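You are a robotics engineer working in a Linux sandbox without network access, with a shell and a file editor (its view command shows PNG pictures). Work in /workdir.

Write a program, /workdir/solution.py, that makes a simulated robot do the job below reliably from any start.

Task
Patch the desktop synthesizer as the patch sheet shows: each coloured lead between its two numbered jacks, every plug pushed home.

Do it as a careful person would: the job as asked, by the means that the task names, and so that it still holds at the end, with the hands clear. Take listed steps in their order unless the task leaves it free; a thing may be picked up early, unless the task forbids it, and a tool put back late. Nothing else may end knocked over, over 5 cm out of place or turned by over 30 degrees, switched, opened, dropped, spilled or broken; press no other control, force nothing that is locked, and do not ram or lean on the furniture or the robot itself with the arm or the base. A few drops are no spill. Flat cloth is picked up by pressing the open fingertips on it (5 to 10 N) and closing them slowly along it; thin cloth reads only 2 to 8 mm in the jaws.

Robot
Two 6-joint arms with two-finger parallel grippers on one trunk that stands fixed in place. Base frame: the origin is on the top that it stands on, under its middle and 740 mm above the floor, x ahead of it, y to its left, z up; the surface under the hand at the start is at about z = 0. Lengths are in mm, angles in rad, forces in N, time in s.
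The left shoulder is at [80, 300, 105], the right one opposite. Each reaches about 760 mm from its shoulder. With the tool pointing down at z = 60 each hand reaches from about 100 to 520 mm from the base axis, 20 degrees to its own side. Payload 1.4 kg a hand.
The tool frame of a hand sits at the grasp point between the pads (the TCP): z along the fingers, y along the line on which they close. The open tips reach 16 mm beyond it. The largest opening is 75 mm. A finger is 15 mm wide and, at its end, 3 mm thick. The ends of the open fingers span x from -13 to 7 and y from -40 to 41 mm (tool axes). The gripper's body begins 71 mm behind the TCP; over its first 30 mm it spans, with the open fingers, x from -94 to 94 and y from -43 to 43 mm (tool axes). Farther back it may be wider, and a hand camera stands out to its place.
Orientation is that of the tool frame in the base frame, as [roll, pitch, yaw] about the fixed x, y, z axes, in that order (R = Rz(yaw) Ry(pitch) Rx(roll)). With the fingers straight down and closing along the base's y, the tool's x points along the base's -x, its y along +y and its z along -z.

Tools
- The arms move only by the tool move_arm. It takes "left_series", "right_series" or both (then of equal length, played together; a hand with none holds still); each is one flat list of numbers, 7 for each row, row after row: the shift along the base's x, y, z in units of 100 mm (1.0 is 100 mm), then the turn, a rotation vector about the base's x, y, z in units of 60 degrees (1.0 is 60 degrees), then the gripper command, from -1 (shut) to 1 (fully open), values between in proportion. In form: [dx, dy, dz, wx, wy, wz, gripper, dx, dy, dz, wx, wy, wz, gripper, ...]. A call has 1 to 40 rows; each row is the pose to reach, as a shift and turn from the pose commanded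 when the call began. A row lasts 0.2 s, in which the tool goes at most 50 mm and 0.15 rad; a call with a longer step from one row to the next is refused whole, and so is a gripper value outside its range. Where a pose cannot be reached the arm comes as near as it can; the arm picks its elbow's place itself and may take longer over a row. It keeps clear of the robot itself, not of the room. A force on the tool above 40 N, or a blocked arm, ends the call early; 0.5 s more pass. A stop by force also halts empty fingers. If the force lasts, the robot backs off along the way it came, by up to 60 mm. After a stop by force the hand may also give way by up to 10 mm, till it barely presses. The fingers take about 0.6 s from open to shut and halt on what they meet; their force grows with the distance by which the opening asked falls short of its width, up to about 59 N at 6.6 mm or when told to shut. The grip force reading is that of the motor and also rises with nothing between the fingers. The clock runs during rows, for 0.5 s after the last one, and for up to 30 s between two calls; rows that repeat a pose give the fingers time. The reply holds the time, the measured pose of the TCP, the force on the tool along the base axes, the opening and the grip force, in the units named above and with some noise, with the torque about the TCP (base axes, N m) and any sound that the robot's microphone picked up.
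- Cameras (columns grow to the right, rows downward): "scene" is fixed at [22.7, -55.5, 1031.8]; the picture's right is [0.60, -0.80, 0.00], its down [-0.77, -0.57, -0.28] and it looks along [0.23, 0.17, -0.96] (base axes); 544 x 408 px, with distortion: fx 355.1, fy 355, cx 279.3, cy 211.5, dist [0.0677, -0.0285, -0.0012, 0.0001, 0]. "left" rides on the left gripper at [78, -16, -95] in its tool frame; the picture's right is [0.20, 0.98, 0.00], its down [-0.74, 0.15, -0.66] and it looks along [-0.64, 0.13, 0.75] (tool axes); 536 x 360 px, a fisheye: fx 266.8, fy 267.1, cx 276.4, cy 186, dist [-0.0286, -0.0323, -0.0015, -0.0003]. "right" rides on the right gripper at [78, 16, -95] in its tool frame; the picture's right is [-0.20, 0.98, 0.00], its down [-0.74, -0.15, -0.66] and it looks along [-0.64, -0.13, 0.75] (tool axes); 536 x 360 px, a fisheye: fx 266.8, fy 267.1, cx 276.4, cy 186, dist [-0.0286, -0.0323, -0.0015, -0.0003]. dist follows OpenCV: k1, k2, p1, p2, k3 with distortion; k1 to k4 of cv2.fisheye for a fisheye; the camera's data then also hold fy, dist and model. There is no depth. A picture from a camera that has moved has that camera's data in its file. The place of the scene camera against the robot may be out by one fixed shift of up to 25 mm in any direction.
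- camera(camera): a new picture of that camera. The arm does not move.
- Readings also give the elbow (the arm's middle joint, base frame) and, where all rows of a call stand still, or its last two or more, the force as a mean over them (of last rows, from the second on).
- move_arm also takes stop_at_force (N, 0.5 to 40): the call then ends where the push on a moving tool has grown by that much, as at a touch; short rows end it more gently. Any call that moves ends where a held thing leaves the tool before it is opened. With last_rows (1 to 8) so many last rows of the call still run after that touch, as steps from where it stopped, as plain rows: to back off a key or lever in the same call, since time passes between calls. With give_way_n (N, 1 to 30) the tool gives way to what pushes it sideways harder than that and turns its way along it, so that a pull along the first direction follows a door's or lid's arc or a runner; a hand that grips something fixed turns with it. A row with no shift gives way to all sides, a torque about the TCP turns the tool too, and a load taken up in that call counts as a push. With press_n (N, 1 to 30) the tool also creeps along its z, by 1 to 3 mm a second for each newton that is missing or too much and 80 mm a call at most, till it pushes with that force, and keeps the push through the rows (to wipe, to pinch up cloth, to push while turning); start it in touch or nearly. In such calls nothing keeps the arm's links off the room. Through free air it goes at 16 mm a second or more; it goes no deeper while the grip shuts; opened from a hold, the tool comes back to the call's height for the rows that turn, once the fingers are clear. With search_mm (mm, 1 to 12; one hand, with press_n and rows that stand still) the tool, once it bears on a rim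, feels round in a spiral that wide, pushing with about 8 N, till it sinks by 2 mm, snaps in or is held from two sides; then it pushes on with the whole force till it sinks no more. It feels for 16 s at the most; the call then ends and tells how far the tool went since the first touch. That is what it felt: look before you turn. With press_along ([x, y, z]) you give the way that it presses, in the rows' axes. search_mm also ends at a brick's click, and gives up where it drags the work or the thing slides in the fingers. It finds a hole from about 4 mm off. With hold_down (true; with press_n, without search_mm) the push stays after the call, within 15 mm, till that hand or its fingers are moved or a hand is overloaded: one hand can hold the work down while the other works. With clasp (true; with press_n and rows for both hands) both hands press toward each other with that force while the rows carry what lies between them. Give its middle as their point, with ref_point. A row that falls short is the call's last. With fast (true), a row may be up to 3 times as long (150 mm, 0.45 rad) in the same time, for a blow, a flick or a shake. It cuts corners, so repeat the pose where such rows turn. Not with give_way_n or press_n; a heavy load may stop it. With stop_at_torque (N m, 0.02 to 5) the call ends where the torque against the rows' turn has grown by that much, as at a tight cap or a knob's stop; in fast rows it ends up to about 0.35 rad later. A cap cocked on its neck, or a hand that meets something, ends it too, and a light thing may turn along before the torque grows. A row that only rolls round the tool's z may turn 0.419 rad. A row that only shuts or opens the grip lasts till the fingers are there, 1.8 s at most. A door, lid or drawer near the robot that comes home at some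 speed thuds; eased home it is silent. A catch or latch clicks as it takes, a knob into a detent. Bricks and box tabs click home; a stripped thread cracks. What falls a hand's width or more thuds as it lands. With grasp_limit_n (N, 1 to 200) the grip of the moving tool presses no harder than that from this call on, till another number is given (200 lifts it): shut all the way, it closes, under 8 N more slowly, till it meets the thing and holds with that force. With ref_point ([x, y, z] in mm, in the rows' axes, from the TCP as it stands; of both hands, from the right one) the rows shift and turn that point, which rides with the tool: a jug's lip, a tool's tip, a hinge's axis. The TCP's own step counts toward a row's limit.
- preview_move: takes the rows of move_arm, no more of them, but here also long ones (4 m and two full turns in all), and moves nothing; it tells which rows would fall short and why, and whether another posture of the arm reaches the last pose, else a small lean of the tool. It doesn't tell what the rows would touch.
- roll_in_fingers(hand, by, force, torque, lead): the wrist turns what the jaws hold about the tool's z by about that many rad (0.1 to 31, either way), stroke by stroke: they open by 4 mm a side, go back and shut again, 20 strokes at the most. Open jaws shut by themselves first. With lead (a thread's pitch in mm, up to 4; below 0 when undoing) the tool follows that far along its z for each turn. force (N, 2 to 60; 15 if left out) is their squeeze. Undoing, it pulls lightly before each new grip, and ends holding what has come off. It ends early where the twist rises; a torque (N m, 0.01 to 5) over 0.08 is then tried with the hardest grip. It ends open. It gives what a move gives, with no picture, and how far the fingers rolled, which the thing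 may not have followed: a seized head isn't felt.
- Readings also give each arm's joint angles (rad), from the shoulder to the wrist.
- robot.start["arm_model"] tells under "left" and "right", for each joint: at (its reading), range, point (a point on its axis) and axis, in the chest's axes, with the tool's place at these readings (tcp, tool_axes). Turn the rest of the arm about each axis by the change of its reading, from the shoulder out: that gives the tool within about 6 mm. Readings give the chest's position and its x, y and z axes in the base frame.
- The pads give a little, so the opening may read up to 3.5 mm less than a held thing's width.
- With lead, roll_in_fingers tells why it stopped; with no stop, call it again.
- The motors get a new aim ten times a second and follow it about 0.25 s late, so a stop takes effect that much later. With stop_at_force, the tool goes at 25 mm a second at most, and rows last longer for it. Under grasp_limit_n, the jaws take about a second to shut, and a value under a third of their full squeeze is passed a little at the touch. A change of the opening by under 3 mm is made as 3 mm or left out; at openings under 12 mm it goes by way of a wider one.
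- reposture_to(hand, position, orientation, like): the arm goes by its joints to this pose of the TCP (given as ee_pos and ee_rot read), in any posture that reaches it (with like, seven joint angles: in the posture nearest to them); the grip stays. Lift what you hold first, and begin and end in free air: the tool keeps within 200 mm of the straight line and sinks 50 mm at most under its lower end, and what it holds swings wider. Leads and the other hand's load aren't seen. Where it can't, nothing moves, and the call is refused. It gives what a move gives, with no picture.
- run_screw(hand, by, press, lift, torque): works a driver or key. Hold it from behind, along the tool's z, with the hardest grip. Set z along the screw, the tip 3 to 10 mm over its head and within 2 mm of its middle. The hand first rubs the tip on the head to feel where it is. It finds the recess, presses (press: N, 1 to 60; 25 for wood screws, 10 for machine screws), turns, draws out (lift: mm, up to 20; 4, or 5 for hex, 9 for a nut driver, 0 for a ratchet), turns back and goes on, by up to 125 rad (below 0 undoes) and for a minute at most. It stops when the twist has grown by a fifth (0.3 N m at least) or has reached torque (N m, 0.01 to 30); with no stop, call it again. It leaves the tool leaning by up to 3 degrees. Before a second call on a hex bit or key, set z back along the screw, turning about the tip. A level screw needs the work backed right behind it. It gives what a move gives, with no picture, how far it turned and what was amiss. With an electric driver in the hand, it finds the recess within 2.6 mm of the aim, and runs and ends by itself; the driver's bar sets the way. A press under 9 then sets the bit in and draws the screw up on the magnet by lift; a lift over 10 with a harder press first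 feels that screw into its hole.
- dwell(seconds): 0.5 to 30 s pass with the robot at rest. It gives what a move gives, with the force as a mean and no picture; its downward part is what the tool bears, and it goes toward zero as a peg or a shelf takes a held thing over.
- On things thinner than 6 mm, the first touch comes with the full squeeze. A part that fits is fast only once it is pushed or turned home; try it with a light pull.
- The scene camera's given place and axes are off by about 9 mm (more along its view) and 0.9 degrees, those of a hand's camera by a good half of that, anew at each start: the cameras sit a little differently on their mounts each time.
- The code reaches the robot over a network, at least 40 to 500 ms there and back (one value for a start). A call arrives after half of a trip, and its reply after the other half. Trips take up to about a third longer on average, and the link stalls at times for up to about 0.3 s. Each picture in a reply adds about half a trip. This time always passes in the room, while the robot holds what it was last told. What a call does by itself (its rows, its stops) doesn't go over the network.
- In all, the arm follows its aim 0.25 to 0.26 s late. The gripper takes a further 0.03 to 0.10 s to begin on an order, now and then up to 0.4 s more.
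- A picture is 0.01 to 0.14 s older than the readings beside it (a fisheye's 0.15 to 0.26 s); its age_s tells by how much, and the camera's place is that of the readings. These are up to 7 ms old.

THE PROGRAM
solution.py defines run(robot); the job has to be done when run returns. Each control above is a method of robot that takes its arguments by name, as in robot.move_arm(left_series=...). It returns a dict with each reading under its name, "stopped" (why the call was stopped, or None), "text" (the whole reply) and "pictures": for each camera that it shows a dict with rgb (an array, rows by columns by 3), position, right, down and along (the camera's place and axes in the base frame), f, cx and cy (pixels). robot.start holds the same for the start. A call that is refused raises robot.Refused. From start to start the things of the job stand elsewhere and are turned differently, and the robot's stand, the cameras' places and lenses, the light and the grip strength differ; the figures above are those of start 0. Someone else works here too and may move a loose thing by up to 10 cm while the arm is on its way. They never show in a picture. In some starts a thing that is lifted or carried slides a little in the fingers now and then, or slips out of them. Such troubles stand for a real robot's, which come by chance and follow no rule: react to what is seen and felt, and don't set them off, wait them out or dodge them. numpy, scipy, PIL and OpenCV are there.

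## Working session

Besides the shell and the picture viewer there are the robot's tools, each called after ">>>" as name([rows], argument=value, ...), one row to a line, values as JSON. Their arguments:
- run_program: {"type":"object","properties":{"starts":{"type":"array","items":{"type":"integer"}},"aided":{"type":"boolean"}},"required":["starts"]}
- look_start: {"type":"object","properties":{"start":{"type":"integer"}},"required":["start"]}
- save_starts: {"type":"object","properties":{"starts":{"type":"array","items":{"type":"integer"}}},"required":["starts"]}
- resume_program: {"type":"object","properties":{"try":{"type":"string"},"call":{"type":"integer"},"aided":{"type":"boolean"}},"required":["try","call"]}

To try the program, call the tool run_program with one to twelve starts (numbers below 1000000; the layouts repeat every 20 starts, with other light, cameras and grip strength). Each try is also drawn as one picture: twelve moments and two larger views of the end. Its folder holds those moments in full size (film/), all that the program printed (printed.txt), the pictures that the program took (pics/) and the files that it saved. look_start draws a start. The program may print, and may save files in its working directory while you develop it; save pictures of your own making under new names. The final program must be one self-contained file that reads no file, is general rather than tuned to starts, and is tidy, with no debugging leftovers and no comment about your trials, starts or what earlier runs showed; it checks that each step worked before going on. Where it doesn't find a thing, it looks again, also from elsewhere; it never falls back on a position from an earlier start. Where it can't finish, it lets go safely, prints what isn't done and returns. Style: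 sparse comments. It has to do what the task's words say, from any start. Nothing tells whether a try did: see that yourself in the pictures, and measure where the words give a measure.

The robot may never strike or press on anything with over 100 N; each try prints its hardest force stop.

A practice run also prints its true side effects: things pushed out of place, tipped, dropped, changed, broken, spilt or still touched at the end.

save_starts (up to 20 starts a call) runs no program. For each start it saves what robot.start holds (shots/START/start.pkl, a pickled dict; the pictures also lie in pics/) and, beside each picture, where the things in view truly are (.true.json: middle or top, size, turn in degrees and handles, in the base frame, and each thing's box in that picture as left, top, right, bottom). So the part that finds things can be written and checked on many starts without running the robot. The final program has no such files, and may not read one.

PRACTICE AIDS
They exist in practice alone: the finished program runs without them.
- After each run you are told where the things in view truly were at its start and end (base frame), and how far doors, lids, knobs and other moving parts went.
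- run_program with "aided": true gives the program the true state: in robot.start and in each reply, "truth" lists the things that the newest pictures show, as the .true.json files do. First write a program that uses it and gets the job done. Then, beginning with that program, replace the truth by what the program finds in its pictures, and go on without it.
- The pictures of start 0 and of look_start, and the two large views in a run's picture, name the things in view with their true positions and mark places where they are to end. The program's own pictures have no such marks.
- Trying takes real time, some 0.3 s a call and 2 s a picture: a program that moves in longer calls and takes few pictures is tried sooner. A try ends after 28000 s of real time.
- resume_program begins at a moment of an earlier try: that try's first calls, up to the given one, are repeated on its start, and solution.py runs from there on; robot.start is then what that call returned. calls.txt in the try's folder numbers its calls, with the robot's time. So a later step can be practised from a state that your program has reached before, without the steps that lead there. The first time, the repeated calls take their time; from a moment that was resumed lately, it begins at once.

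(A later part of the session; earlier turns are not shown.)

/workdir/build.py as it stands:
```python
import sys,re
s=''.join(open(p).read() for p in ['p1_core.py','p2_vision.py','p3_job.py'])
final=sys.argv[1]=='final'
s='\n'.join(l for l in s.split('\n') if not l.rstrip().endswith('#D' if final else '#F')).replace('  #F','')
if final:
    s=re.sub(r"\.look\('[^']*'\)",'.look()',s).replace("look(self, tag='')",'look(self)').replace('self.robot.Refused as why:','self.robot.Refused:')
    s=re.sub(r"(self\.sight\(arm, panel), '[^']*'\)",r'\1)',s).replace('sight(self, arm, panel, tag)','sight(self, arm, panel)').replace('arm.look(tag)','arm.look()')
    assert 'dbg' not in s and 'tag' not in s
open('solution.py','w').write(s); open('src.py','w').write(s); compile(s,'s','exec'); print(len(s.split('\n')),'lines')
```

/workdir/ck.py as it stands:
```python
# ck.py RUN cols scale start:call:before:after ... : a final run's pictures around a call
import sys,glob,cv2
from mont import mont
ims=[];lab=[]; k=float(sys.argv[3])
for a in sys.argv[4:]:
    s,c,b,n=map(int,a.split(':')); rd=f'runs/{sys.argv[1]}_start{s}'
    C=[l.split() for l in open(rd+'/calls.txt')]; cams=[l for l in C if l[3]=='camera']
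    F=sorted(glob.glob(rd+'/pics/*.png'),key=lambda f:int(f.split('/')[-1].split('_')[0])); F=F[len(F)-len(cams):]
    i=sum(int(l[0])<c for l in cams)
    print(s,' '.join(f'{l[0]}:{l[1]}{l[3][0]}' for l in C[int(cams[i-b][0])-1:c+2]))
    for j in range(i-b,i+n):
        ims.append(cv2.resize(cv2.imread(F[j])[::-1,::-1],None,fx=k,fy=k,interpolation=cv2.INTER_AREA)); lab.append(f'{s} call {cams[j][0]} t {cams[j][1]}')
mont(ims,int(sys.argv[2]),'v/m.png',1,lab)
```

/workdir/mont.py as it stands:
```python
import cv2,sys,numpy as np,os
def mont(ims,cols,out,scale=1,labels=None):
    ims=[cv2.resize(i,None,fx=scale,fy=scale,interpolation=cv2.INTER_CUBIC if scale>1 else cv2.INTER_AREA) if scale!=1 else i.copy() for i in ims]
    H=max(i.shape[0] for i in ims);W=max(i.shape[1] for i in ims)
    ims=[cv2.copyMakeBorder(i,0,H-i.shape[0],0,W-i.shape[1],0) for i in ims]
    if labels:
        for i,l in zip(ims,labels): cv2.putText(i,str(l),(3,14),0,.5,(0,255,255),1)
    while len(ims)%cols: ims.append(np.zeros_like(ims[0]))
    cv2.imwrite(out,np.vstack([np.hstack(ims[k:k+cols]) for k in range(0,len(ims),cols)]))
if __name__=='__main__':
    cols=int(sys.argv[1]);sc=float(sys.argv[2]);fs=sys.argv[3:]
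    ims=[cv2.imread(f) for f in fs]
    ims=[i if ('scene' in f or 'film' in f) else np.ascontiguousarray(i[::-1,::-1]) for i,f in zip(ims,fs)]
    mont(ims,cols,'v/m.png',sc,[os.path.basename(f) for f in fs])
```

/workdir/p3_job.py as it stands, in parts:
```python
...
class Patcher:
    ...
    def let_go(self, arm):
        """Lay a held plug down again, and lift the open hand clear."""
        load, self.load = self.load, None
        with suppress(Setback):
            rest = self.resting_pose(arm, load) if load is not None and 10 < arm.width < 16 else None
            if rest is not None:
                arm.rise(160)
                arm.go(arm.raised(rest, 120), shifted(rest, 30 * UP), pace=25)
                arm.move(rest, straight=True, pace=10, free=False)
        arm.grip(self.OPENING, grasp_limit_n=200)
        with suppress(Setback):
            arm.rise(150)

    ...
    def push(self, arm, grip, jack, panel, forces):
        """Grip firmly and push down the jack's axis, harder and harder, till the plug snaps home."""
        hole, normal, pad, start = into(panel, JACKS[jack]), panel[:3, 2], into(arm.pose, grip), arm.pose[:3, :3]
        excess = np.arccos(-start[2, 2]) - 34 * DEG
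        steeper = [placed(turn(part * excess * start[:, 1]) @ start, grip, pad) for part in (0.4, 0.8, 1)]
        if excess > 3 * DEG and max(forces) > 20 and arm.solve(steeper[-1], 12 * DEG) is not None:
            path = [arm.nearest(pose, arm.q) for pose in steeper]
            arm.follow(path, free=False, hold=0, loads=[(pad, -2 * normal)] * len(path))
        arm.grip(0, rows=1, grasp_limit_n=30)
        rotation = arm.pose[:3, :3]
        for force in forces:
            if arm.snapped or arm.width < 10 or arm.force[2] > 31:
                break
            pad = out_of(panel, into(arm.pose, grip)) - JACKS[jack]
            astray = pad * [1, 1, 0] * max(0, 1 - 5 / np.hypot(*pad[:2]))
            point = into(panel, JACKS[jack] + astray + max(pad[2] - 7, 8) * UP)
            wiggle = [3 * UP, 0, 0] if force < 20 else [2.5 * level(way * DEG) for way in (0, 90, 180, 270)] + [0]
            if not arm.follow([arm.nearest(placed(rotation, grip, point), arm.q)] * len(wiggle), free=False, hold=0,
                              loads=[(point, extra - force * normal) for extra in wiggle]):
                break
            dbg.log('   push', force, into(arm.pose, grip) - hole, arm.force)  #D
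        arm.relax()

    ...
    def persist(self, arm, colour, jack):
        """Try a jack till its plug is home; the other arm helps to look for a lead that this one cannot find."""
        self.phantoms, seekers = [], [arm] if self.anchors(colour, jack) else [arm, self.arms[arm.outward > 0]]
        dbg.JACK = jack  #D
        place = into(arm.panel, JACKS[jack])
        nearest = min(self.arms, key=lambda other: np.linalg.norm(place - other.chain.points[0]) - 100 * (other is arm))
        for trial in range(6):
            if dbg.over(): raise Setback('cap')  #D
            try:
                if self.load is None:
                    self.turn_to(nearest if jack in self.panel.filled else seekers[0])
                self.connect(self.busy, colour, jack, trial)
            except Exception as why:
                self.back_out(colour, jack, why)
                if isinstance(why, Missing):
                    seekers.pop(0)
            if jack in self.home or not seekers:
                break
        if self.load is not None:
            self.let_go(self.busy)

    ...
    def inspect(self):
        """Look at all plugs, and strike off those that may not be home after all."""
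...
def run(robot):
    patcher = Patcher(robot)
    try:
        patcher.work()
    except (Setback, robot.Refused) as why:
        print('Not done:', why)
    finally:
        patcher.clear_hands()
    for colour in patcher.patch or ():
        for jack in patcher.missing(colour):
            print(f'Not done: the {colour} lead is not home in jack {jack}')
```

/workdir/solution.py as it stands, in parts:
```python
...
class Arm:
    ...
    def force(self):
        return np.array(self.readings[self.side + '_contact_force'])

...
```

View /workdir/v/m.png

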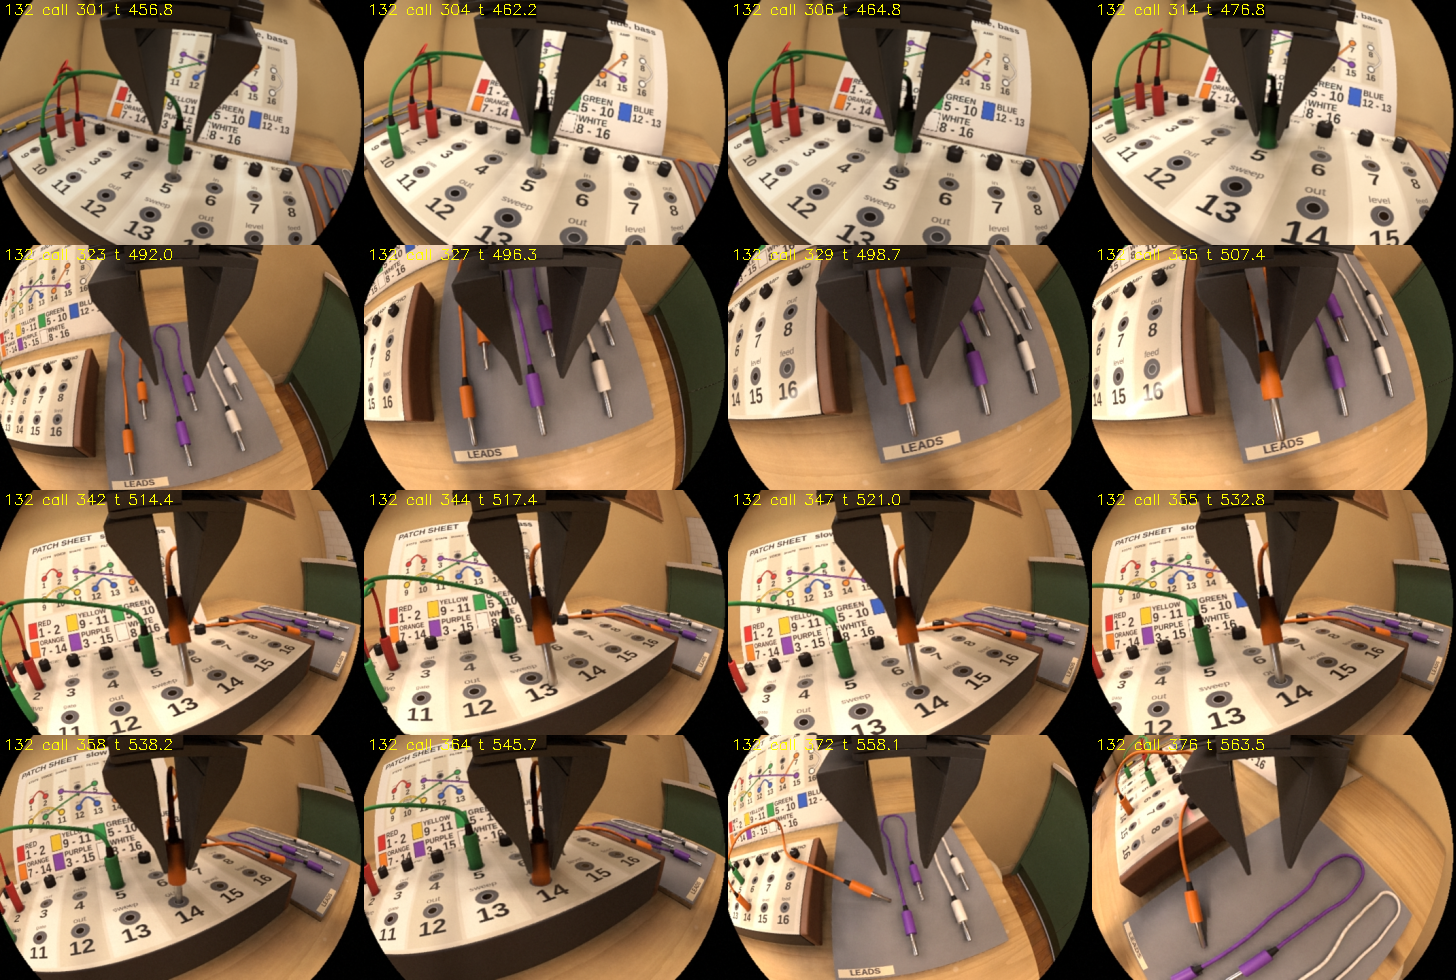

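```bash
cd /workdir; for p in 1_core 2_vision 3_job; do cp p$p.py old_p${p:0:1}_028.py; done; python - <<'E'
s=open('p3_job.py').read()
def rep(a,b):
    global s
    assert s.count(a)==1,(s.count(a),a); s=s.replace(a,b)
rep("""            if arm.snapped or arm.width < 10 or arm.force[2] > 31:
""","""            # A plug that snaps under a light push may still be short of the bottom.
            if (arm.snapped and force > 20) or arm.width < 10 or arm.force[2] > 31:
""")
rep("""                with suppress(Setback):
                    self.inspect()
""","""                with suppress(Setback, self.robot.Refused):
                    self.inspect()
""")
rep("""    except (Setback, robot.Refused) as why:
        print('Not done:', why)
""","""    except Exception as why:
        print('Not done:', why)
""")
open('p3_job.py','w').write(s)
E
python build.py final; diff final_028.py solution.py; cp solution.py final_029.py; grep -c "dbg\|open(\|truth" solution.py; awk 'length>120{print FILENAME":"FNR}' solution.py; python -c "import solution"; grep -n "#" solution.py | cut -c1-130
```

```text
1733 lines
1450c1450,1451
<             if arm.snapped or arm.width < 10 or arm.force[2] > 31:
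---
>             # A plug that snaps under a light push may still be short of the bottom.
>             if (arm.snapped and force > 20) or arm.width < 10 or arm.force[2] > 31:
1707c1708
<                 with suppress(Setback):
---
>                 with suppress(Setback, self.robot.Refused):
1725c1726
<     except (Setback, robot.Refused) as why:
---
>     except Exception as why:
0
19:# The synthesizer, in a frame on its panel midway between the jacks.
24:# A plug, along its axis from the barrel's front face.
26:SUNK = 22.7  # a plug that stands less proud than this has its pin in the jack's bore
27:SEATED = 2.75  # and one that seems less proud than this is home
29:# The middle and the half width of each colour's range of hues, in degrees.
795:            # The barrel hardly shows against the panel, but the black sleeve on top of it does.
924:    # Getting to know the desk
1059:    # Finding and picking up a plug
1105:                # A finger may hide one of two plugs from the first place.
1119:        # A hand that lies across the cheek needs more room under its far end.
1173:        # Once the other end stands in its jack, the cord tips the plug onto its pin.  Too high a grasp slips.
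1236:    # Plugging in
1373:            # Rubbing to and fro drops the tip from the rim into the mouth.
1381:            depth = np.clip(-ball[2], 1.3, 1.3 if load.slant - tilt > 15 * DEG else 6)  # a steep pin slips deeper in
1427:            # Tilting the hand along eases the turn that the plug has to make in the fingers.
1450:            # A plug that snaps under a light push may still be short of the bottom.
1475:            # A new plug that seems deep in before any push has slid off the jack.
1480:            # Fingertips that reach below the barrel meet the panel before the plug is home.
1484:            # A hard push would wedge a pin that is not yet in line with the bore.
1562:        # A plug that stops just short of home has caught a cord under its barrel.
1568:        # A plug that the fingers slid off may well stand in the jack; the next try will look.
1665:            # From here the far row and the white plugs seem a little prouder than they are.
```

>>> run_program(starts=[135,136,137,138,139,140,141,142,143,144,145,146], aided=false)

```text
start 135: the program ran to its end; ended at 1003 s after 770 calls; force stops 0; side effects: none; picture: runs/029_start135/film.png
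truly, at the start (base frame, mm): red patch lead middle [374.0, 415.0, 11.0]; red patch plug middle [210.0, 425.0, 15.0], turned 90.0 degrees; red patch plug middle [285.0, 399.0, 15.0], turned 90.0 degrees; yellow patch lead middle [374.0, 357.0, 11.0]; yellow patch plug middle [210.0, 367.0, 15.0], turned 90.0 degrees; yellow patch plug middle [285.0, 341.0, 15.0], turned 90.0 degrees; green patch lead middle [374.0, 299.0, 11.0]; green patch plug middle [210.0, 309.0, 15.0], turned 90.0 degrees; green patch plug middle [285.0, 283.0, 15.0], turned 90.0 degrees; blue patch lead middle [374.0, 241.0, 11.0]; blue patch plug middle [210.0, 251.0, 15.0], turned 90.0 degrees; blue patch plug middle [285.0, 225.0, 15.0], turned 90.0 degrees; orange patch lead middle [374.0, -245.0, 11.0]; orange patch plug middle [210.0, -235.0, 15.0], turned 90.0 degrees; orange patch plug middle [285.0, -261.0, 15.0], turned 90.0 degrees; purple patch lead middle [374.0, -315.0, 11.0]
truly, at the end (base frame, mm): red patch lead middle [334.0, 181.0, 138.0]; red patch plug middle [297.0, 107.0, 56.0], turned 61.0 degrees; red patch plug middle [297.0, 149.0, 56.0], turned 105.0 degrees; yellow patch lead middle [270.0, 160.0, 146.0]; yellow patch plug middle [243.0, 65.0, 56.0], turned 97.0 degrees; yellow patch plug middle [243.0, 149.0, 56.0], turned 98.0 degrees; green patch lead middle [304.0, 96.0, 129.0]; green patch plug middle [297.0, -19.0, 56.0], turned 101.0 degrees; green patch plug middle [243.0, 107.0, 56.0], turned 98.0 degrees; blue patch lead middle [289.0, 25.0, 149.0]; blue patch plug middle [243.0, -19.0, 56.0], turned 123.0 degrees; blue patch plug middle [243.0, 23.0, 56.0], turned 114.0 degrees; orange patch lead middle [333.0, -98.0, 148.0]; orange patch plug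 middle [243.0, -61.0, 56.0], turned 83.0 degrees; orange patch plug middle [297.0, -103.0, 56.0], turned 140.0 degrees; purple patch lead middle [303.0, -8.0, 151.0]

start 136: the program ran to its end; ended at 1097 s after 810 calls; force stops 1, the hardest at 40 N; side effects: none; picture: runs/029_start136/film.png
truly, at the start (base frame, mm): red patch lead middle [374.0, 365.0, 11.0]; red patch plug middle [210.0, 375.0, 15.0], turned 90.0 degrees; red patch plug middle [285.0, 349.0, 15.0], turned 90.0 degrees; yellow patch lead middle [374.0, 307.0, 11.0]; yellow patch plug middle [210.0, 317.0, 15.0], turned 90.0 degrees; yellow patch plug middle [285.0, 291.0, 15.0], turned 90.0 degrees; green patch lead middle [374.0, 249.0, 11.0]; green patch plug middle [210.0, 259.0, 15.0], turned 90.0 degrees; green patch plug middle [285.0, 233.0, 15.0], turned 90.0 degrees; blue patch lead middle [374.0, 191.0, 11.0]; blue patch plug middle [210.0, 201.0, 15.0], turned 90.0 degrees; blue patch plug middle [285.0, 175.0, 15.0], turned 90.0 degrees; orange patch lead middle [374.0, -295.0, 11.0]; orange patch plug middle [210.0, -285.0, 15.0], turned 90.0 degrees; orange patch plug middle [285.0, -311.0, 15.0], turned 90.0 degrees; purple patch lead middle [374.0, -365.0, 11.0]
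truly, at the end (base frame, mm): red patch lead middle [318.0, 90.0, 171.0]; red patch plug middle [297.0, 57.0, 56.0], turned 61.0 degrees; red patch plug middle [297.0, 99.0, 56.0], turned 95.0 degrees; yellow patch lead middle [267.0, 109.0, 148.0]; yellow patch plug middle [243.0, 15.0, 56.0], turned 95.0 degrees; yellow patch plug middle [243.0, 99.0, 56.0], turned 94.0 degrees; green patch lead middle [301.0, 44.0, 140.0]; green patch plug middle [297.0, -69.0, 56.0], turned 120.0 degrees; green patch plug middle [243.0, 57.0, 56.0], turned 96.0 degrees; blue patch lead middle [279.0, 14.0, 134.0]; blue patch plug middle [243.0, -69.0, 56.0], turned 99.0 degrees; blue patch plug middle [243.0, -27.0, 56.0], turned 111.0 degrees; orange patch lead middle [335.0, -146.0, 145.0]; orange patch plug middle [243.0, -111.0, 56.0], turned 84.0 degrees; orange patch plug middle [297.0, -153.0, 56.0], turned 139.0 degrees; purple patch lead middle [305.0, -61.0, 150.0]

start 137: the program ran to its end; ended at 1019 s after 831 calls; force stops 0; side effects: none; picture: runs/029_start137/film.png
truly, at the start (base frame, mm): red patch lead middle [374.0, 415.0, 11.0]; red patch plug middle [210.0, 425.0, 15.0], turned 90.0 degrees; red patch plug middle [285.0, 399.0, 15.0], turned 90.0 degrees; yellow patch lead middle [374.0, 357.0, 11.0]; yellow patch plug middle [210.0, 367.0, 15.0], turned 90.0 degrees; yellow patch plug middle [285.0, 341.0, 15.0], turned 90.0 degrees; green patch lead middle [374.0, 299.0, 11.0]; green patch plug middle [210.0, 309.0, 15.0], turned 90.0 degrees; green patch plug middle [285.0, 283.0, 15.0], turned 90.0 degrees; blue patch lead middle [374.0, 241.0, 11.0]; blue patch plug middle [210.0, 251.0, 15.0], turned 90.0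 degrees; blue patch plug middle [285.0, 225.0, 15.0], turned 90.0 degrees; orange patch lead middle [374.0, -245.0, 11.0]; orange patch plug middle [210.0, -235.0, 15.0], turned 90.0 degrees; orange patch plug middle [285.0, -261.0, 15.0], turned 90.0 degrees; purple patch lead middle [374.0, -315.0, 11.0]
truly, at the end (base frame, mm): red patch lead middle [337.0, 156.0, 155.0]; red patch plug middle [297.0, 107.0, 56.0], turned 59.0 degrees; red patch plug middle [297.0, 149.0, 56.0], turned 96.0 degrees; yellow patch lead middle [275.0, 160.0, 141.0]; yellow patch plug middle [243.0, 65.0, 56.0], turned 96.0 degrees; yellow patch plug middle [243.0, 149.0, 56.0], turned 94.0 degrees; green patch lead middle [304.0, 99.0, 127.0]; green patch plug middle [297.0, -19.0, 56.0], turned 167.0 degrees; green patch plug middle [243.0, 107.0, 56.0], turned 97.0 degrees; blue patch lead middle [278.0, 69.0, 123.0]; blue patch plug middle [243.0, -19.0, 56.0], turned 97.0 degrees; blue patch plug middle [243.0, 23.0, 56.0], turned 113.0 degrees; orange patch lead middle [335.0, -98.0, 143.0]; orange patch plug middle [243.0, -61.0, 56.0], turned 67.0 degrees; orange patch plug middle [297.0, -103.0, 56.0], turned 140.0 degrees; purple patch lead middle [305.0, -10.0, 150.0]
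Setback with the green lead at jack 5: the plug would not go in

start 138: the program ran to its end; ended at 1119 s after 759 calls; force stops 1, the hardest at 40 N; side effects: none; picture: runs/029_start138/film.png
truly, at the start (base frame, mm): red patch lead middle [374.0, 415.0, 11.0]; red patch plug middle [210.0, 425.0, 15.0], turned 90.0 degrees; red patch plug middle [285.0, 399.0, 15.0], turned 90.0 degrees; yellow patch lead middle [374.0, 357.0, 11.0]; yellow patch plug middle [210.0, 367.0, 15.0], turned 90.0 degrees; yellow patch plug middle [285.0, 341.0, 15.0], turned 90.0 degrees; green patch lead middle [374.0, 299.0, 11.0]; green patch plug middle [210.0, 309.0, 15.0], turned 90.0 degrees; green patch plug middle [285.0, 283.0, 15.0], turned 90.0 degrees; blue patch lead middle [374.0, 241.0, 11.0]; blue patch plug middle [210.0, 251.0, 15.0], turned 90.0 degrees; blue patch plug middle [285.0, 225.0, 15.0], turned 90.0 degrees; orange patch lead middle [374.0, -245.0, 11.0]; orange patch plug middle [210.0, -235.0, 15.0], turned 90.0 degrees; orange patch plug middle [285.0, -261.0, 15.0], turned 90.0 degrees; purple patch lead middle [374.0, -315.0, 11.0]
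truly, at the end (base frame, mm): red patch lead middle [326.0, 139.0, 169.0]; red patch plug middle [297.0, 107.0, 56.0], turned 44.0 degrees; red patch plug middle [297.0, 149.0, 56.0], turned 112.0 degrees; yellow patch lead middle [272.0, 160.0, 144.0]; yellow patch plug middle [243.0, 65.0, 56.0], turned 98.0 degrees; yellow patch plug middle [243.0, 149.0, 56.0], turned 97.0 degrees; green patch lead middle [302.0, 93.0, 137.0]; green patch plug middle [297.0, -19.0, 56.0], turned 99.0 degrees; green patch plug middle [243.0, 107.0, 56.0], turned 114.0 degrees; blue patch lead middle [280.0, 66.0, 130.0]; blue patch plug middle [243.0, -19.0, 56.0], turned 97.0 degrees; blue patch plug middle [243.0, 23.0, 56.0], turned 112.0 degrees; orange patch lead middle [336.0, -95.0, 142.0]; orange patch plug middle [243.0, -61.0, 56.0], turned 85.0 degrees; orange patch plug middle [297.0, -103.0, 56.0], turned 158.0 degrees; purple patch lead middle [305.0, -9.0, 150.0]

start 139: the program ran to its end; ended at 999 s after 771 calls; force stops 1, the hardest at 40 N; side effects: none; picture: runs/029_start139/film.png
truly, at the start (base frame, mm): red patch lead middle [374.0, 415.0, 11.0]; red patch plug middle [210.0, 425.0, 15.0], turned 90.0 degrees; red patch plug middle [285.0, 399.0, 15.0], turned 90.0 degrees; yellow patch lead middle [374.0, 357.0, 11.0]; yellow patch plug middle [210.0, 367.0, 15.0], turned 90.0 degrees; yellow patch plug middle [285.0, 341.0, 15.0], turned 90.0 degrees; green patch lead middle [374.0, 299.0, 11.0]; green patch plug middle [210.0, 309.0, 15.0], turned 90.0 degrees; green patch plug middle [285.0, 283.0, 15.0], turned 90.0 degrees; blue patch lead middle [374.0, 241.0, 11.0]; blue patch plug middle [210.0, 251.0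, 15.0], turned 90.0 degrees; blue patch plug middle [285.0, 225.0, 15.0], turned 90.0 degrees; orange patch lead middle [374.0, -245.0, 11.0]; orange patch plug middle [210.0, -235.0, 15.0], turned 90.0 degrees; orange patch plug middle [285.0, -261.0, 15.0], turned 90.0 degrees; purple patch lead middle [374.0, -315.0, 11.0]
truly, at the end (base frame, mm): red patch lead middle [328.0, 140.0, 167.0]; red patch plug middle [297.0, 107.0, 56.0], turned 60.0 degrees; red patch plug middle [297.0, 149.0, 56.0], turned 112.0 degrees; yellow patch lead middle [271.0, 160.0, 145.0]; yellow patch plug middle [243.0, 65.0, 56.0], turned 112.0 degrees; yellow patch plug middle [243.0, 149.0, 56.0], turned 95.0 degrees; green patch lead middle [303.0, 94.0, 136.0]; green patch plug middle [297.0, -19.0, 56.0], turned 114.0 degrees; green patch plug middle [243.0, 107.0, 56.0], turned 96.0 degrees; blue patch lead middle [280.0, 65.0, 130.0]; blue patch plug middle [243.0, -19.0, 56.0], turned 96.0 degrees; blue patch plug middle [243.0, 23.0, 56.0], turned 112.0 degrees; orange patch lead middle [334.0, -96.0, 147.0]; orange patch plug middle [243.0, -61.0, 56.0], turned 83.0 degrees; orange patch plug middle [297.0, -103.0, 56.0], turned 156.0 degrees; purple patch lead middle [303.0, -10.0, 151.0]

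start 140: the program ran to its end; ended at 1146 s after 796 calls; force stops 0; side effects: none; picture: runs/029_start140/film.png
truly, at the start (base frame, mm): red patch lead middle [424.0, 465.0, 11.0]; red patch plug middle [260.0, 475.0, 15.0], turned 90.0 degrees; red patch plug middle [335.0, 449.0, 15.0], turned 90.0 degrees; yellow patch lead middle [424.0, 407.0, 11.0]; yellow patch plug middle [260.0, 417.0, 15.0], turned 90.0 degrees; yellow patch plug middle [335.0, 391.0, 15.0], turned 90.0 degrees; green patch lead middle [424.0, 349.0, 11.0]; green patch plug middle [260.0, 359.0, 15.0], turned 90.0 degrees; green patch plug middle [335.0, 333.0, 15.0], turned 90.0 degrees; blue patch lead middle [424.0, 291.0, 11.0]; blue patch plug middle [260.0, 301.0, 15.0], turned 90.0 degrees; blue patch plug middle [335.0, 275.0, 15.0], turned 90.0 degrees; orange patch lead middle [424.0, -195.0, 11.0]; orange patch plug middle [260.0, -185.0, 15.0], turned 90.0 degrees; orange patch plug middle [335.0, -211.0, 15.0], turned 90.0 degrees; purple patch lead middle [424.0, -265.0, 11.0]
truly, at the end (base frame, mm): red patch lead middle [383.0, 232.0, 137.0]; red patch plug middle [347.0, 157.0, 56.0], turned 61.0 degrees; red patch plug middle [347.0, 199.0, 56.0], turned 99.0 degrees; yellow patch lead middle [320.0, 211.0, 145.0]; yellow patch plug middle [293.0, 115.0, 56.0], turned 114.0 degrees; yellow patch plug middle [293.0, 199.0, 56.0], turned 97.0 degrees; green patch lead middle [355.0, 146.0, 127.0]; green patch plug middle [347.0, 31.0, 56.0], turned 100.0 degrees; green patch plug middle [293.0, 157.0, 56.0], turned 97.0 degrees; blue patch lead middle [329.0, 104.0, 136.0]; blue patch plug middle [293.0, 31.0, 56.0], turned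 149.0 degrees; blue patch plug middle [293.0, 73.0, 56.0], turned 111.0 degrees; orange patch lead middle [384.0, -49.0, 145.0]; orange patch plug middle [293.0, -11.0, 56.0], turned 84.0 degrees; orange patch plug middle [347.0, -53.0, 56.0], turned 158.0 degrees; purple patch lead middle [358.0, 39.0, 148.0]
Setback with the orange lead at jack 7: the plug sits badly in the fingers

start 141: the program ran to its end; ended at 939 s after 763 calls; force stops 0; side effects: none; picture: runs/029_start141/film.png
truly, at the start (base frame, mm): red patch lead middle [374.0, 415.0, 11.0]; red patch plug middle [210.0, 425.0, 15.0], turned 90.0 degrees; red patch plug middle [285.0, 399.0, 15.0], turned 90.0 degrees; yellow patch lead middle [374.0, 357.0, 11.0]; yellow patch plug middle [210.0, 367.0, 15.0], turned 90.0 degrees; yellow patch plug middle [285.0, 341.0, 15.0], turned 90.0 degrees; green patch lead middle [374.0, 299.0, 11.0]; green patch plug middle [210.0, 309.0, 15.0], turned 90.0 degrees; green patch plug middle [285.0, 283.0, 15.0], turned 90.0 degrees; blue patch lead middle [374.0, 241.0, 11.0]; blue patch plug middle [210.0, 251.0, 15.0], turned 90.0 degrees; blue patch plug middle [285.0, 225.0, 15.0], turned 90.0 degrees; orange patch lead middle [374.0, -245.0, 11.0]; orange patch plug middle [210.0, -235.0, 15.0], turned 90.0 degrees; orange patch plug middle [285.0, -261.0, 15.0], turned 90.0 degrees; purple patch lead middle [374.0, -315.0, 11.0]
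truly, at the end (base frame, mm): red patch lead middle [328.0, 140.0, 167.0]; red patch plug middle [297.0, 107.0, 56.0], turned 60.0 degrees; red patch plug middle [297.0, 149.0, 56.0], turned 113.0 degrees; yellow patch lead middle [273.0, 161.0, 142.0]; yellow patch plug middle [243.0, 65.0, 56.0], turned 111.0 degrees; yellow patch plug middle [243.0, 149.0, 56.0], turned 113.0 degrees; green patch lead middle [302.0, 96.0, 135.0]; green patch plug middle [297.0, -19.0, 56.0], turned 103.0 degrees; green patch plug middle [243.0, 107.0, 56.0], turned 114.0 degrees; blue patch lead middle [280.0, 65.0, 130.0]; blue patch plug middle [243.0, -19.0, 56.0], turned 96.0 degrees; blue patch plug middle [243.0, 23.0, 56.0], turned 113.0 degrees; orange patch lead middle [333.0, -97.0, 147.0]; orange patch plug middle [243.0, -61.0, 56.0], turned 85.0 degrees; orange patch plug middle [297.0, -103.0, 56.0], turned 158.0 degrees; purple patch lead middle [305.0, -9.0, 151.0]

start 142: the program ran to its end; ended at 1033 s after 962 calls; force stops 1, the hardest at 46 N; side effects: none; picture: runs/029_start142/film.png
truly, at the start (base frame, mm): red patch lead middle [367.0, 516.0, 11.0]; red patch plug middle [203.0, 524.0, 15.0], turned 91.0 degrees; red patch plug middle [278.0, 499.0, 15.0], turned 91.0 degrees; yellow patch lead middle [368.0, 458.0, 11.0]; yellow patch plug middle [204.0, 466.0, 15.0], turned 91.0 degrees; yellow patch plug middle [279.0, 441.0, 15.0], turned 91.0 degrees; green patch lead middle [369.0, 400.0, 11.0]; green patch plug middle [204.0, 408.0, 15.0], turned 91.0 degrees; green patch plug middle [280.0, 383.0, 15.0], turned 91.0 degrees; blue patch lead middle [369.0, 343.0, 11.0]; blue patch plug middle [205.0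, 350.0, 15.0], turned 91.0 degrees; blue patch plug middle [281.0, 325.0, 15.0], turned 91.0 degrees; orange patch lead middle [374.0, -145.0, 11.0]; orange patch plug middle [210.0, -135.0, 15.0], turned 90.0 degrees; orange patch plug middle [285.0, -161.0, 15.0], turned 90.0 degrees; purple patch lead middle [374.0, -215.0, 11.0]
truly, at the end (base frame, mm): red patch lead middle [316.0, 289.0, 96.0]; red patch plug middle [299.0, 206.0, 56.0], turned 60.0 degrees; red patch plug middle [299.0, 249.0, 56.0], turned 113.0 degrees; yellow patch lead middle [274.0, 261.0, 143.0]; yellow patch plug middle [244.0, 165.0, 56.0], turned 95.0 degrees; yellow patch plug middle [245.0, 249.0, 56.0], turned 113.0 degrees; green patch lead middle [312.0, 177.0, 98.0]; green patch plug middle [298.0, 81.0, 56.0], turned -45.0 degrees; green patch plug middle [245.0, 207.0, 56.0], turned 94.0 degrees; blue patch lead middle [298.0, 120.0, 142.0]; blue patch plug middle [244.0, 81.0, 56.0], turned 131.0 degrees; blue patch plug middle [244.0, 123.0, 56.0], turned 111.0 degrees; orange patch lead middle [339.0, 3.0, 138.0]; orange patch plug middle [243.0, 39.0, 56.0], turned 75.0 degrees; orange patch plug middle [297.0, -4.0, 56.0], turned 140.0 degrees; purple patch lead middle [318.0, 85.0, 139.0]
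Setback with the green lead at jack 5: out of reach
Setback with the green lead at jack 5: its plug lies out of reach
Setback with the green lead at jack 5: the grasp missed

start 143: the program ran to its end; ended at 1090 s after 778 calls; force stops 0; side effects: none; picture: runs/029_start143/film.png
truly, at the start (base frame, mm): red patch lead middle [374.0, 365.0, 11.0]; red patch plug middle [210.0, 375.0, 15.0], turned 90.0 degrees; red patch plug middle [285.0, 349.0, 15.0], turned 90.0 degrees; yellow patch lead middle [374.0, 307.0, 11.0]; yellow patch plug middle [210.0, 317.0, 15.0], turned 90.0 degrees; yellow patch plug middle [285.0, 291.0, 15.0], turned 90.0 degrees; green patch lead middle [374.0, 249.0, 11.0]; green patch plug middle [210.0, 259.0, 15.0], turned 90.0 degrees; green patch plug middle [285.0, 233.0, 15.0], turned 90.0 degrees; blue patch lead middle [374.0, 191.0, 11.0]; blue patch plug middle [210.0, 201.0, 15.0], turned 90.0 degrees; blue patch plug middle [285.0, 175.0, 15.0], turned 90.0 degrees; orange patch lead middle [374.0, -295.0, 11.0]; orange patch plug middle [210.0, -285.0, 15.0], turned 90.0 degrees; orange patch plug middle [285.0, -311.0, 15.0], turned 90.0 degrees; purple patch lead middle [374.0, -365.0, 11.0]
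truly, at the end (base frame, mm): red patch lead middle [330.0, 93.0, 164.0]; red patch plug middle [297.0, 57.0, 56.0], turned 62.0 degrees; red patch plug middle [297.0, 99.0, 56.0], turned 97.0 degrees; yellow patch lead middle [269.0, 110.0, 146.0]; yellow patch plug middle [243.0, 15.0, 56.0], turned 113.0 degrees; yellow patch plug middle [243.0, 99.0, 56.0], turned 96.0 degrees; green patch lead middle [302.0, 45.0, 135.0]; green patch plug middle [297.0, -69.0, 56.0], turned 100.0 degrees; green patch plug middle [243.0, 57.0, 56.0], turned 96.0 degrees; blue patch lead middle [280.0, 16.0, 131.0]; blue patch plug middle [243.0, -69.0, 56.0], turned 97.0 degrees; blue patch plug middle [243.0, -27.0, 56.0], turned 126.0 degrees; orange patch lead middle [334.0, -144.0, 146.0]; orange patch plug middle [243.0, -111.0, 56.0], turned 86.0 degrees; orange patch plug middle [297.0, -153.0, 56.0], turned 159.0 degrees; purple patch lead middle [301.0, -59.0, 153.0]

start 144: the program ran to its end; ended at 992 s after 757 calls; force stops 0; side effects: none; picture: runs/029_start144/film.png
truly, at the start (base frame, mm): red patch lead middle [424.0, 515.0, 11.0]; red patch plug middle [260.0, 525.0, 15.0], turned 90.0 degrees; red patch plug middle [335.0, 499.0, 15.0], turned 90.0 degrees; yellow patch lead middle [424.0, 457.0, 11.0]; yellow patch plug middle [260.0, 467.0, 15.0], turned 90.0 degrees; yellow patch plug middle [335.0, 441.0, 15.0], turned 90.0 degrees; green patch lead middle [424.0, 399.0, 11.0]; green patch plug middle [260.0, 409.0, 15.0], turned 90.0 degrees; green patch plug middle [335.0, 383.0, 15.0], turned 90.0 degrees; blue patch lead middle [424.0, 341.0, 11.0]; blue patch plug middle [260.0, 351.0, 15.0], turned 90.0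 degrees; blue patch plug middle [335.0, 325.0, 15.0], turned 90.0 degrees; orange patch lead middle [424.0, -145.0, 11.0]; orange patch plug middle [260.0, -135.0, 15.0], turned 90.0 degrees; orange patch plug middle [335.0, -161.0, 15.0], turned 90.0 degrees; purple patch lead middle [424.0, -215.0, 11.0]
truly, at the end (base frame, mm): red patch lead middle [380.0, 278.0, 144.0]; red patch plug middle [347.0, 207.0, 56.0], turned 48.0 degrees; red patch plug middle [347.0, 249.0, 56.0], turned 96.0 degrees; yellow patch lead middle [320.0, 261.0, 145.0]; yellow patch plug middle [293.0, 165.0, 56.0], turned 112.0 degrees; yellow patch plug middle [293.0, 249.0, 56.0], turned 112.0 degrees; green patch lead middle [353.0, 194.0, 132.0]; green patch plug middle [347.0, 81.0, 56.0], turned 99.0 degrees; green patch plug middle [293.0, 207.0, 56.0], turned 93.0 degrees; blue patch lead middle [326.0, 104.0, 164.0]; blue patch plug middle [293.0, 81.0, 56.0], turned 128.0 degrees; blue patch plug middle [293.0, 123.0, 56.0], turned 111.0 degrees; orange patch lead middle [384.0, 3.0, 147.0]; orange patch plug middle [293.0, 39.0, 56.0], turned 66.0 degrees; orange patch plug middle [347.0, -3.0, 56.0], turned 157.0 degrees; purple patch lead middle [337.0, 90.0, 151.0]

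start 145: the program ran to its end; ended at 1098 s after 770 calls; force stops 0; side effects: none; picture: runs/029_start145/film.png
truly, at the start (base frame, mm): red patch lead middle [424.0, 415.0, 11.0]; red patch plug middle [260.0, 425.0, 15.0], turned 90.0 degrees; red patch plug middle [335.0, 399.0, 15.0], turned 90.0 degrees; yellow patch lead middle [424.0, 357.0, 11.0]; yellow patch plug middle [260.0, 367.0, 15.0], turned 90.0 degrees; yellow patch plug middle [335.0, 341.0, 15.0], turned 90.0 degrees; green patch lead middle [424.0, 299.0, 11.0]; green patch plug middle [260.0, 309.0, 15.0], turned 90.0 degrees; green patch plug middle [335.0, 283.0, 15.0], turned 90.0 degrees; blue patch lead middle [424.0, 241.0, 11.0]; blue patch plug middle [260.0, 251.0, 15.0], turned 90.0 degrees; blue patch plug middle [335.0, 225.0, 15.0], turned 90.0 degrees; orange patch lead middle [424.0, -245.0, 11.0]; orange patch plug middle [260.0, -235.0, 15.0], turned 90.0 degrees; orange patch plug middle [335.0, -261.0, 15.0], turned 90.0 degrees; purple patch lead middle [424.0, -315.0, 11.0]
truly, at the end (base frame, mm): red patch lead middle [378.0, 182.0, 141.0]; red patch plug middle [347.0, 107.0, 56.0], turned 43.0 degrees; red patch plug middle [347.0, 149.0, 56.0], turned 97.0 degrees; yellow patch lead middle [321.0, 160.0, 145.0]; yellow patch plug middle [293.0, 65.0, 56.0], turned 96.0 degrees; yellow patch plug middle [293.0, 149.0, 56.0], turned 94.0 degrees; green patch lead middle [354.0, 97.0, 130.0]; green patch plug middle [347.0, -19.0, 56.0], turned 117.0 degrees; green patch plug middle [293.0, 107.0, 56.0], turned 112.0 degrees; blue patch lead middle [341.0, 23.0, 148.0]; blue patch plug middle [293.0, -19.0, 56.0], turned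 132.0 degrees; blue patch plug middle [293.0, 23.0, 56.0], turned 113.0 degrees; orange patch lead middle [385.0, -95.0, 145.0]; orange patch plug middle [293.0, -61.0, 56.0], turned 85.0 degrees; orange patch plug middle [347.0, -103.0, 56.0], turned 158.0 degrees; purple patch lead middle [358.0, -10.0, 148.0]

start 146: the program ran to its end; ended at 1007 s after 779 calls; force stops 0; side effects: none; picture: runs/029_start146/film.png
truly, at the start (base frame, mm): red patch lead middle [374.0, 365.0, 11.0]; red patch plug middle [210.0, 375.0, 15.0], turned 90.0 degrees; red patch plug middle [285.0, 349.0, 15.0], turned 90.0 degrees; yellow patch lead middle [374.0, 307.0, 11.0]; yellow patch plug middle [210.0, 317.0, 15.0], turned 90.0 degrees; yellow patch plug middle [285.0, 291.0, 15.0], turned 90.0 degrees; green patch lead middle [374.0, 249.0, 11.0]; green patch plug middle [210.0, 259.0, 15.0], turned 90.0 degrees; green patch plug middle [285.0, 233.0, 15.0], turned 90.0 degrees; blue patch lead middle [374.0, 191.0, 11.0]; blue patch plug middle [210.0, 201.0, 15.0], turned 90.0 degrees; blue patch plug middle [285.0, 175.0, 15.0], turned 90.0 degrees; orange patch lead middle [374.0, -295.0, 11.0]; orange patch plug middle [210.0, -285.0, 15.0], turned 90.0 degrees; orange patch plug middle [285.0, -311.0, 15.0], turned 90.0 degrees; purple patch lead middle [374.0, -365.0, 11.0]
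truly, at the end (base frame, mm): red patch lead middle [326.0, 138.0, 139.0]; red patch plug middle [297.0, 57.0, 56.0], turned 61.0 degrees; red patch plug middle [297.0, 99.0, 56.0], turned 95.0 degrees; yellow patch lead middle [287.0, 105.0, 133.0]; yellow patch plug middle [243.0, 15.0, 56.0], turned 95.0 degrees; yellow patch plug middle [243.0, 99.0, 56.0], turned 103.0 degrees; green patch lead middle [303.0, 46.0, 128.0]; green patch plug middle [297.0, -69.0, 56.0], turned 103.0 degrees; green patch plug middle [243.0, 57.0, 56.0], turned 94.0 degrees; blue patch lead middle [289.0, -26.0, 149.0]; blue patch plug middle [243.0, -69.0, 56.0], turned 166.0 degrees; blue patch plug middle [243.0, -27.0, 56.0], turned 113.0 degrees; orange patch lead middle [336.0, -129.0, 135.0]; orange patch plug middle [243.0, -111.0, 56.0], turned 85.0 degrees; orange patch plug middle [297.0, -153.0, 56.0], turned -97.0 degrees; purple patch lead middle [304.0, -61.0, 152.0]
Setback with the blue lead at jack 13: the arm was stopped on its way
```

```bash
cd /workdir; cat > ev2.py <<'E'
import sys,glob,cv2
from mont import mont
for side,pick,box,out in (('right',-1,(225,165,405,280),'v/a.png'),('left',-2,(240,170,420,285),'v/m.png')):
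    ims=[];lab=[]; x0,y0,x1,y1=box
    for rd in sorted(glob.glob(f'runs/{sys.argv[1]}_start*')):
        f=sorted(glob.glob(rd+f'/pics/*{side}.png'),key=lambda f:int(f.split('/')[-1].split('_')[0]))[pick]
        ims.append(cv2.resize(cv2.imread(f)[::-1,::-1][y0:y1,x0:x1],None,fx=2.6,fy=2.6,interpolation=cv2.INTER_CUBIC)); lab.append(rd[-3:]+' '+f.split('/')[-1][:-4])
    mont(ims,3,out,1,lab)
E
python ev2.py 029; for s in $(seq 135 146); do echo "$s: reposture $(grep reposture runs/029_start$s/calls.txt | awk 'NR>2{printf "%s(%ss) ",$1,$2}') | $(grep -v preview runs/029_start$s/printed.txt | wc -l) lines printed"; done; cmp solution.py runs/029_start146/solution.py && echo same
```

```text
135: reposture  | 0 lines printed
136: reposture 689(934.6s)  | 0 lines printed
137: reposture 231(306.3s)  | 1 lines printed
138: reposture 235(369.3s)  | 0 lines printed
139: reposture 448(589.2s)  | 0 lines printed
140: reposture  | 1 lines printed
141: reposture  | 0 lines printed
142: reposture 388(368.2s)  | 3 lines printed
143: reposture  | 0 lines printed
144: reposture  | 0 lines printed
145: reposture  | 0 lines printed
146: reposture 608(782.9s)  | 1 lines printed
same
```

View /workdir/v/a.png

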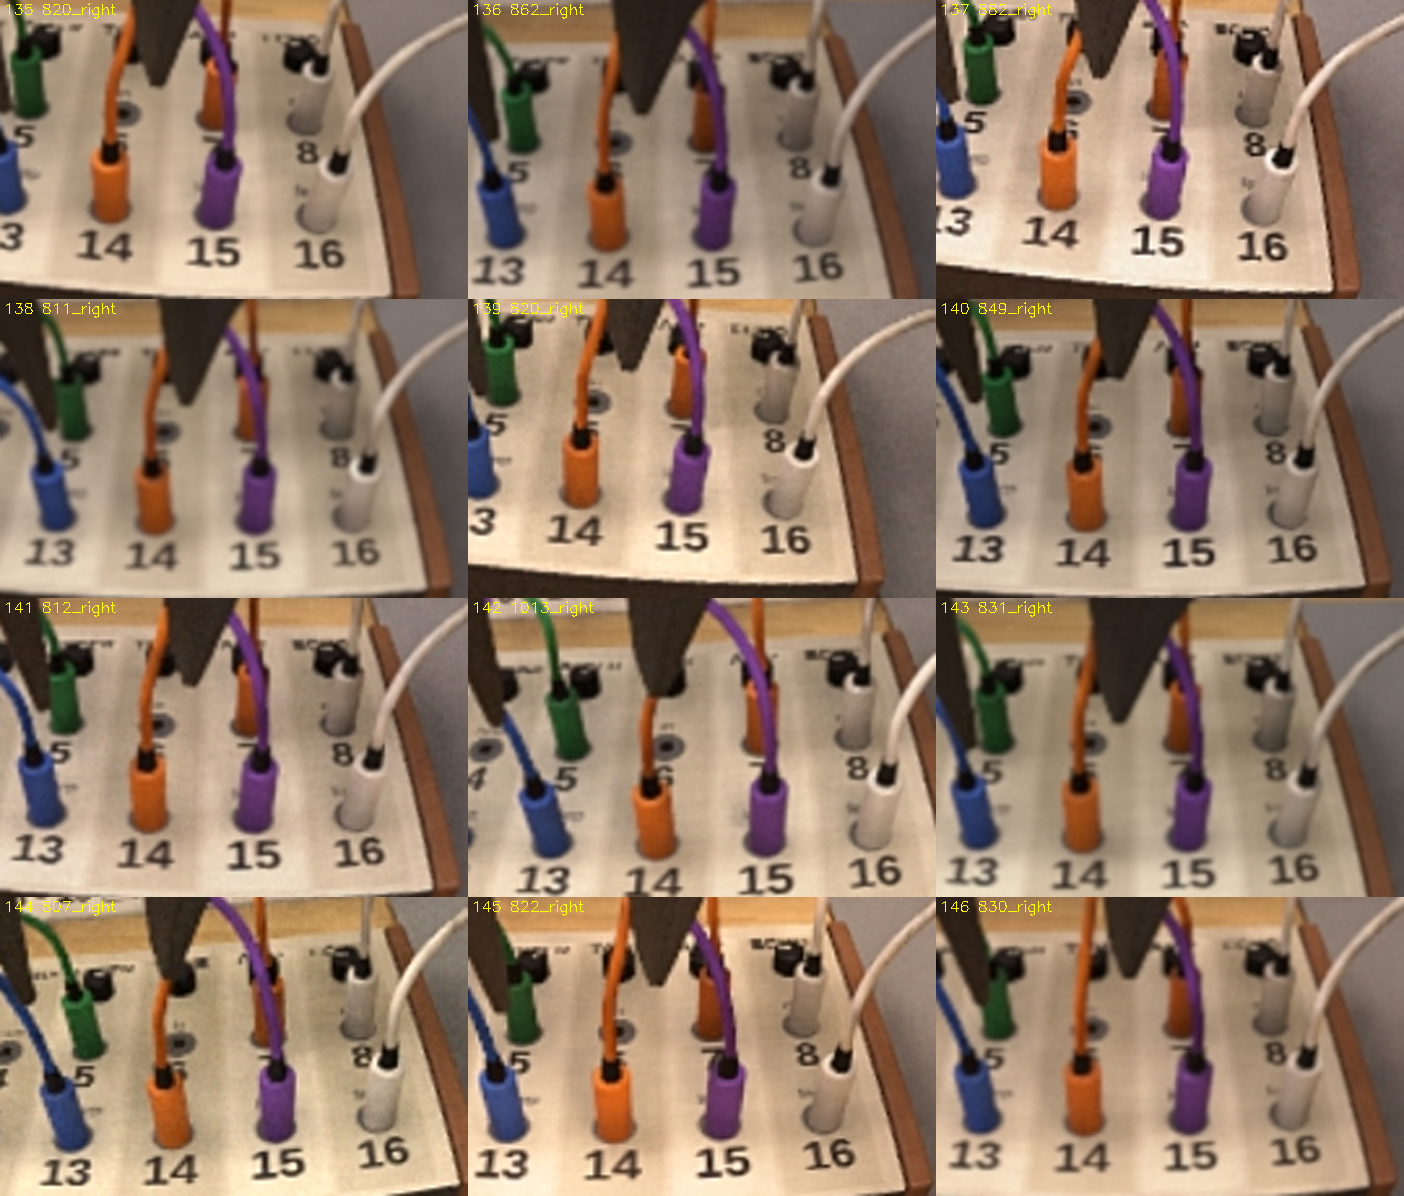

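View /workdir/v/m.png

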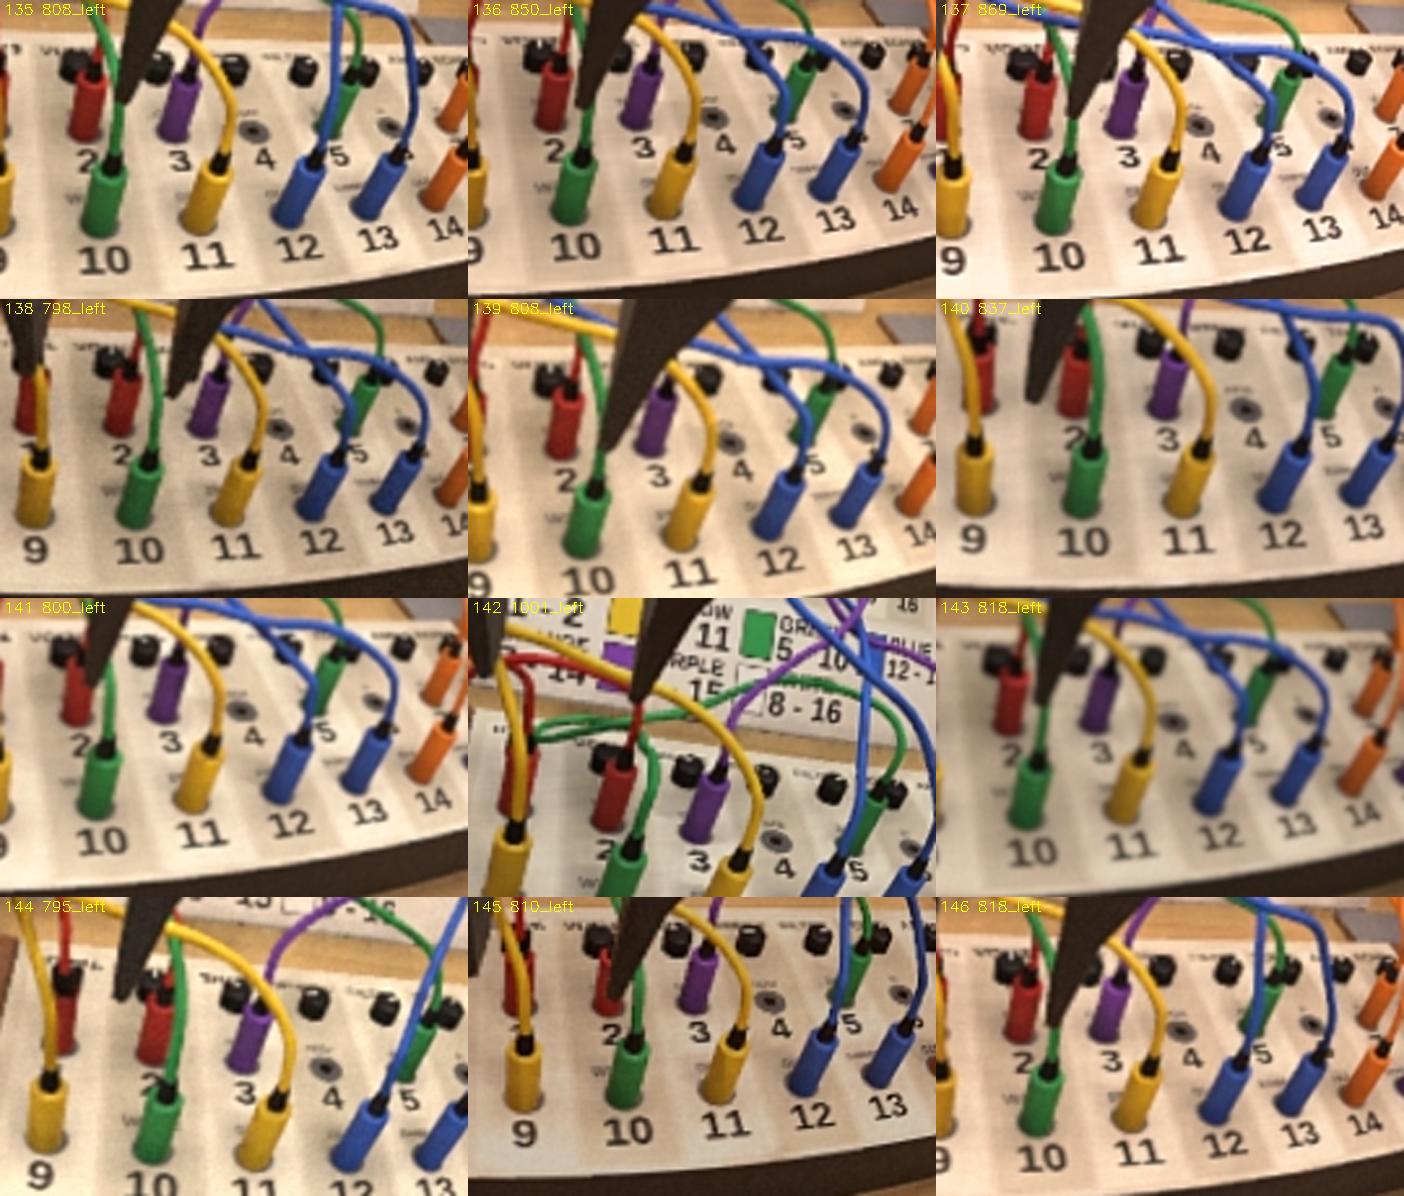

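```bash
cd /workdir; python ck.py 029 5 0.55 142:388:19:1 | cut -c1-10; cp v/m.png v/a.png; python ck.py 029 5 0.55 146:608:2:3 137:231:3:2 138:235:3:2 139:448:3:2 136:689:3:2 | cut -c1-10
```

```text
142 161:21
146 592:76
137 218:28
138 219:34
139 430:56
136 671:91
```

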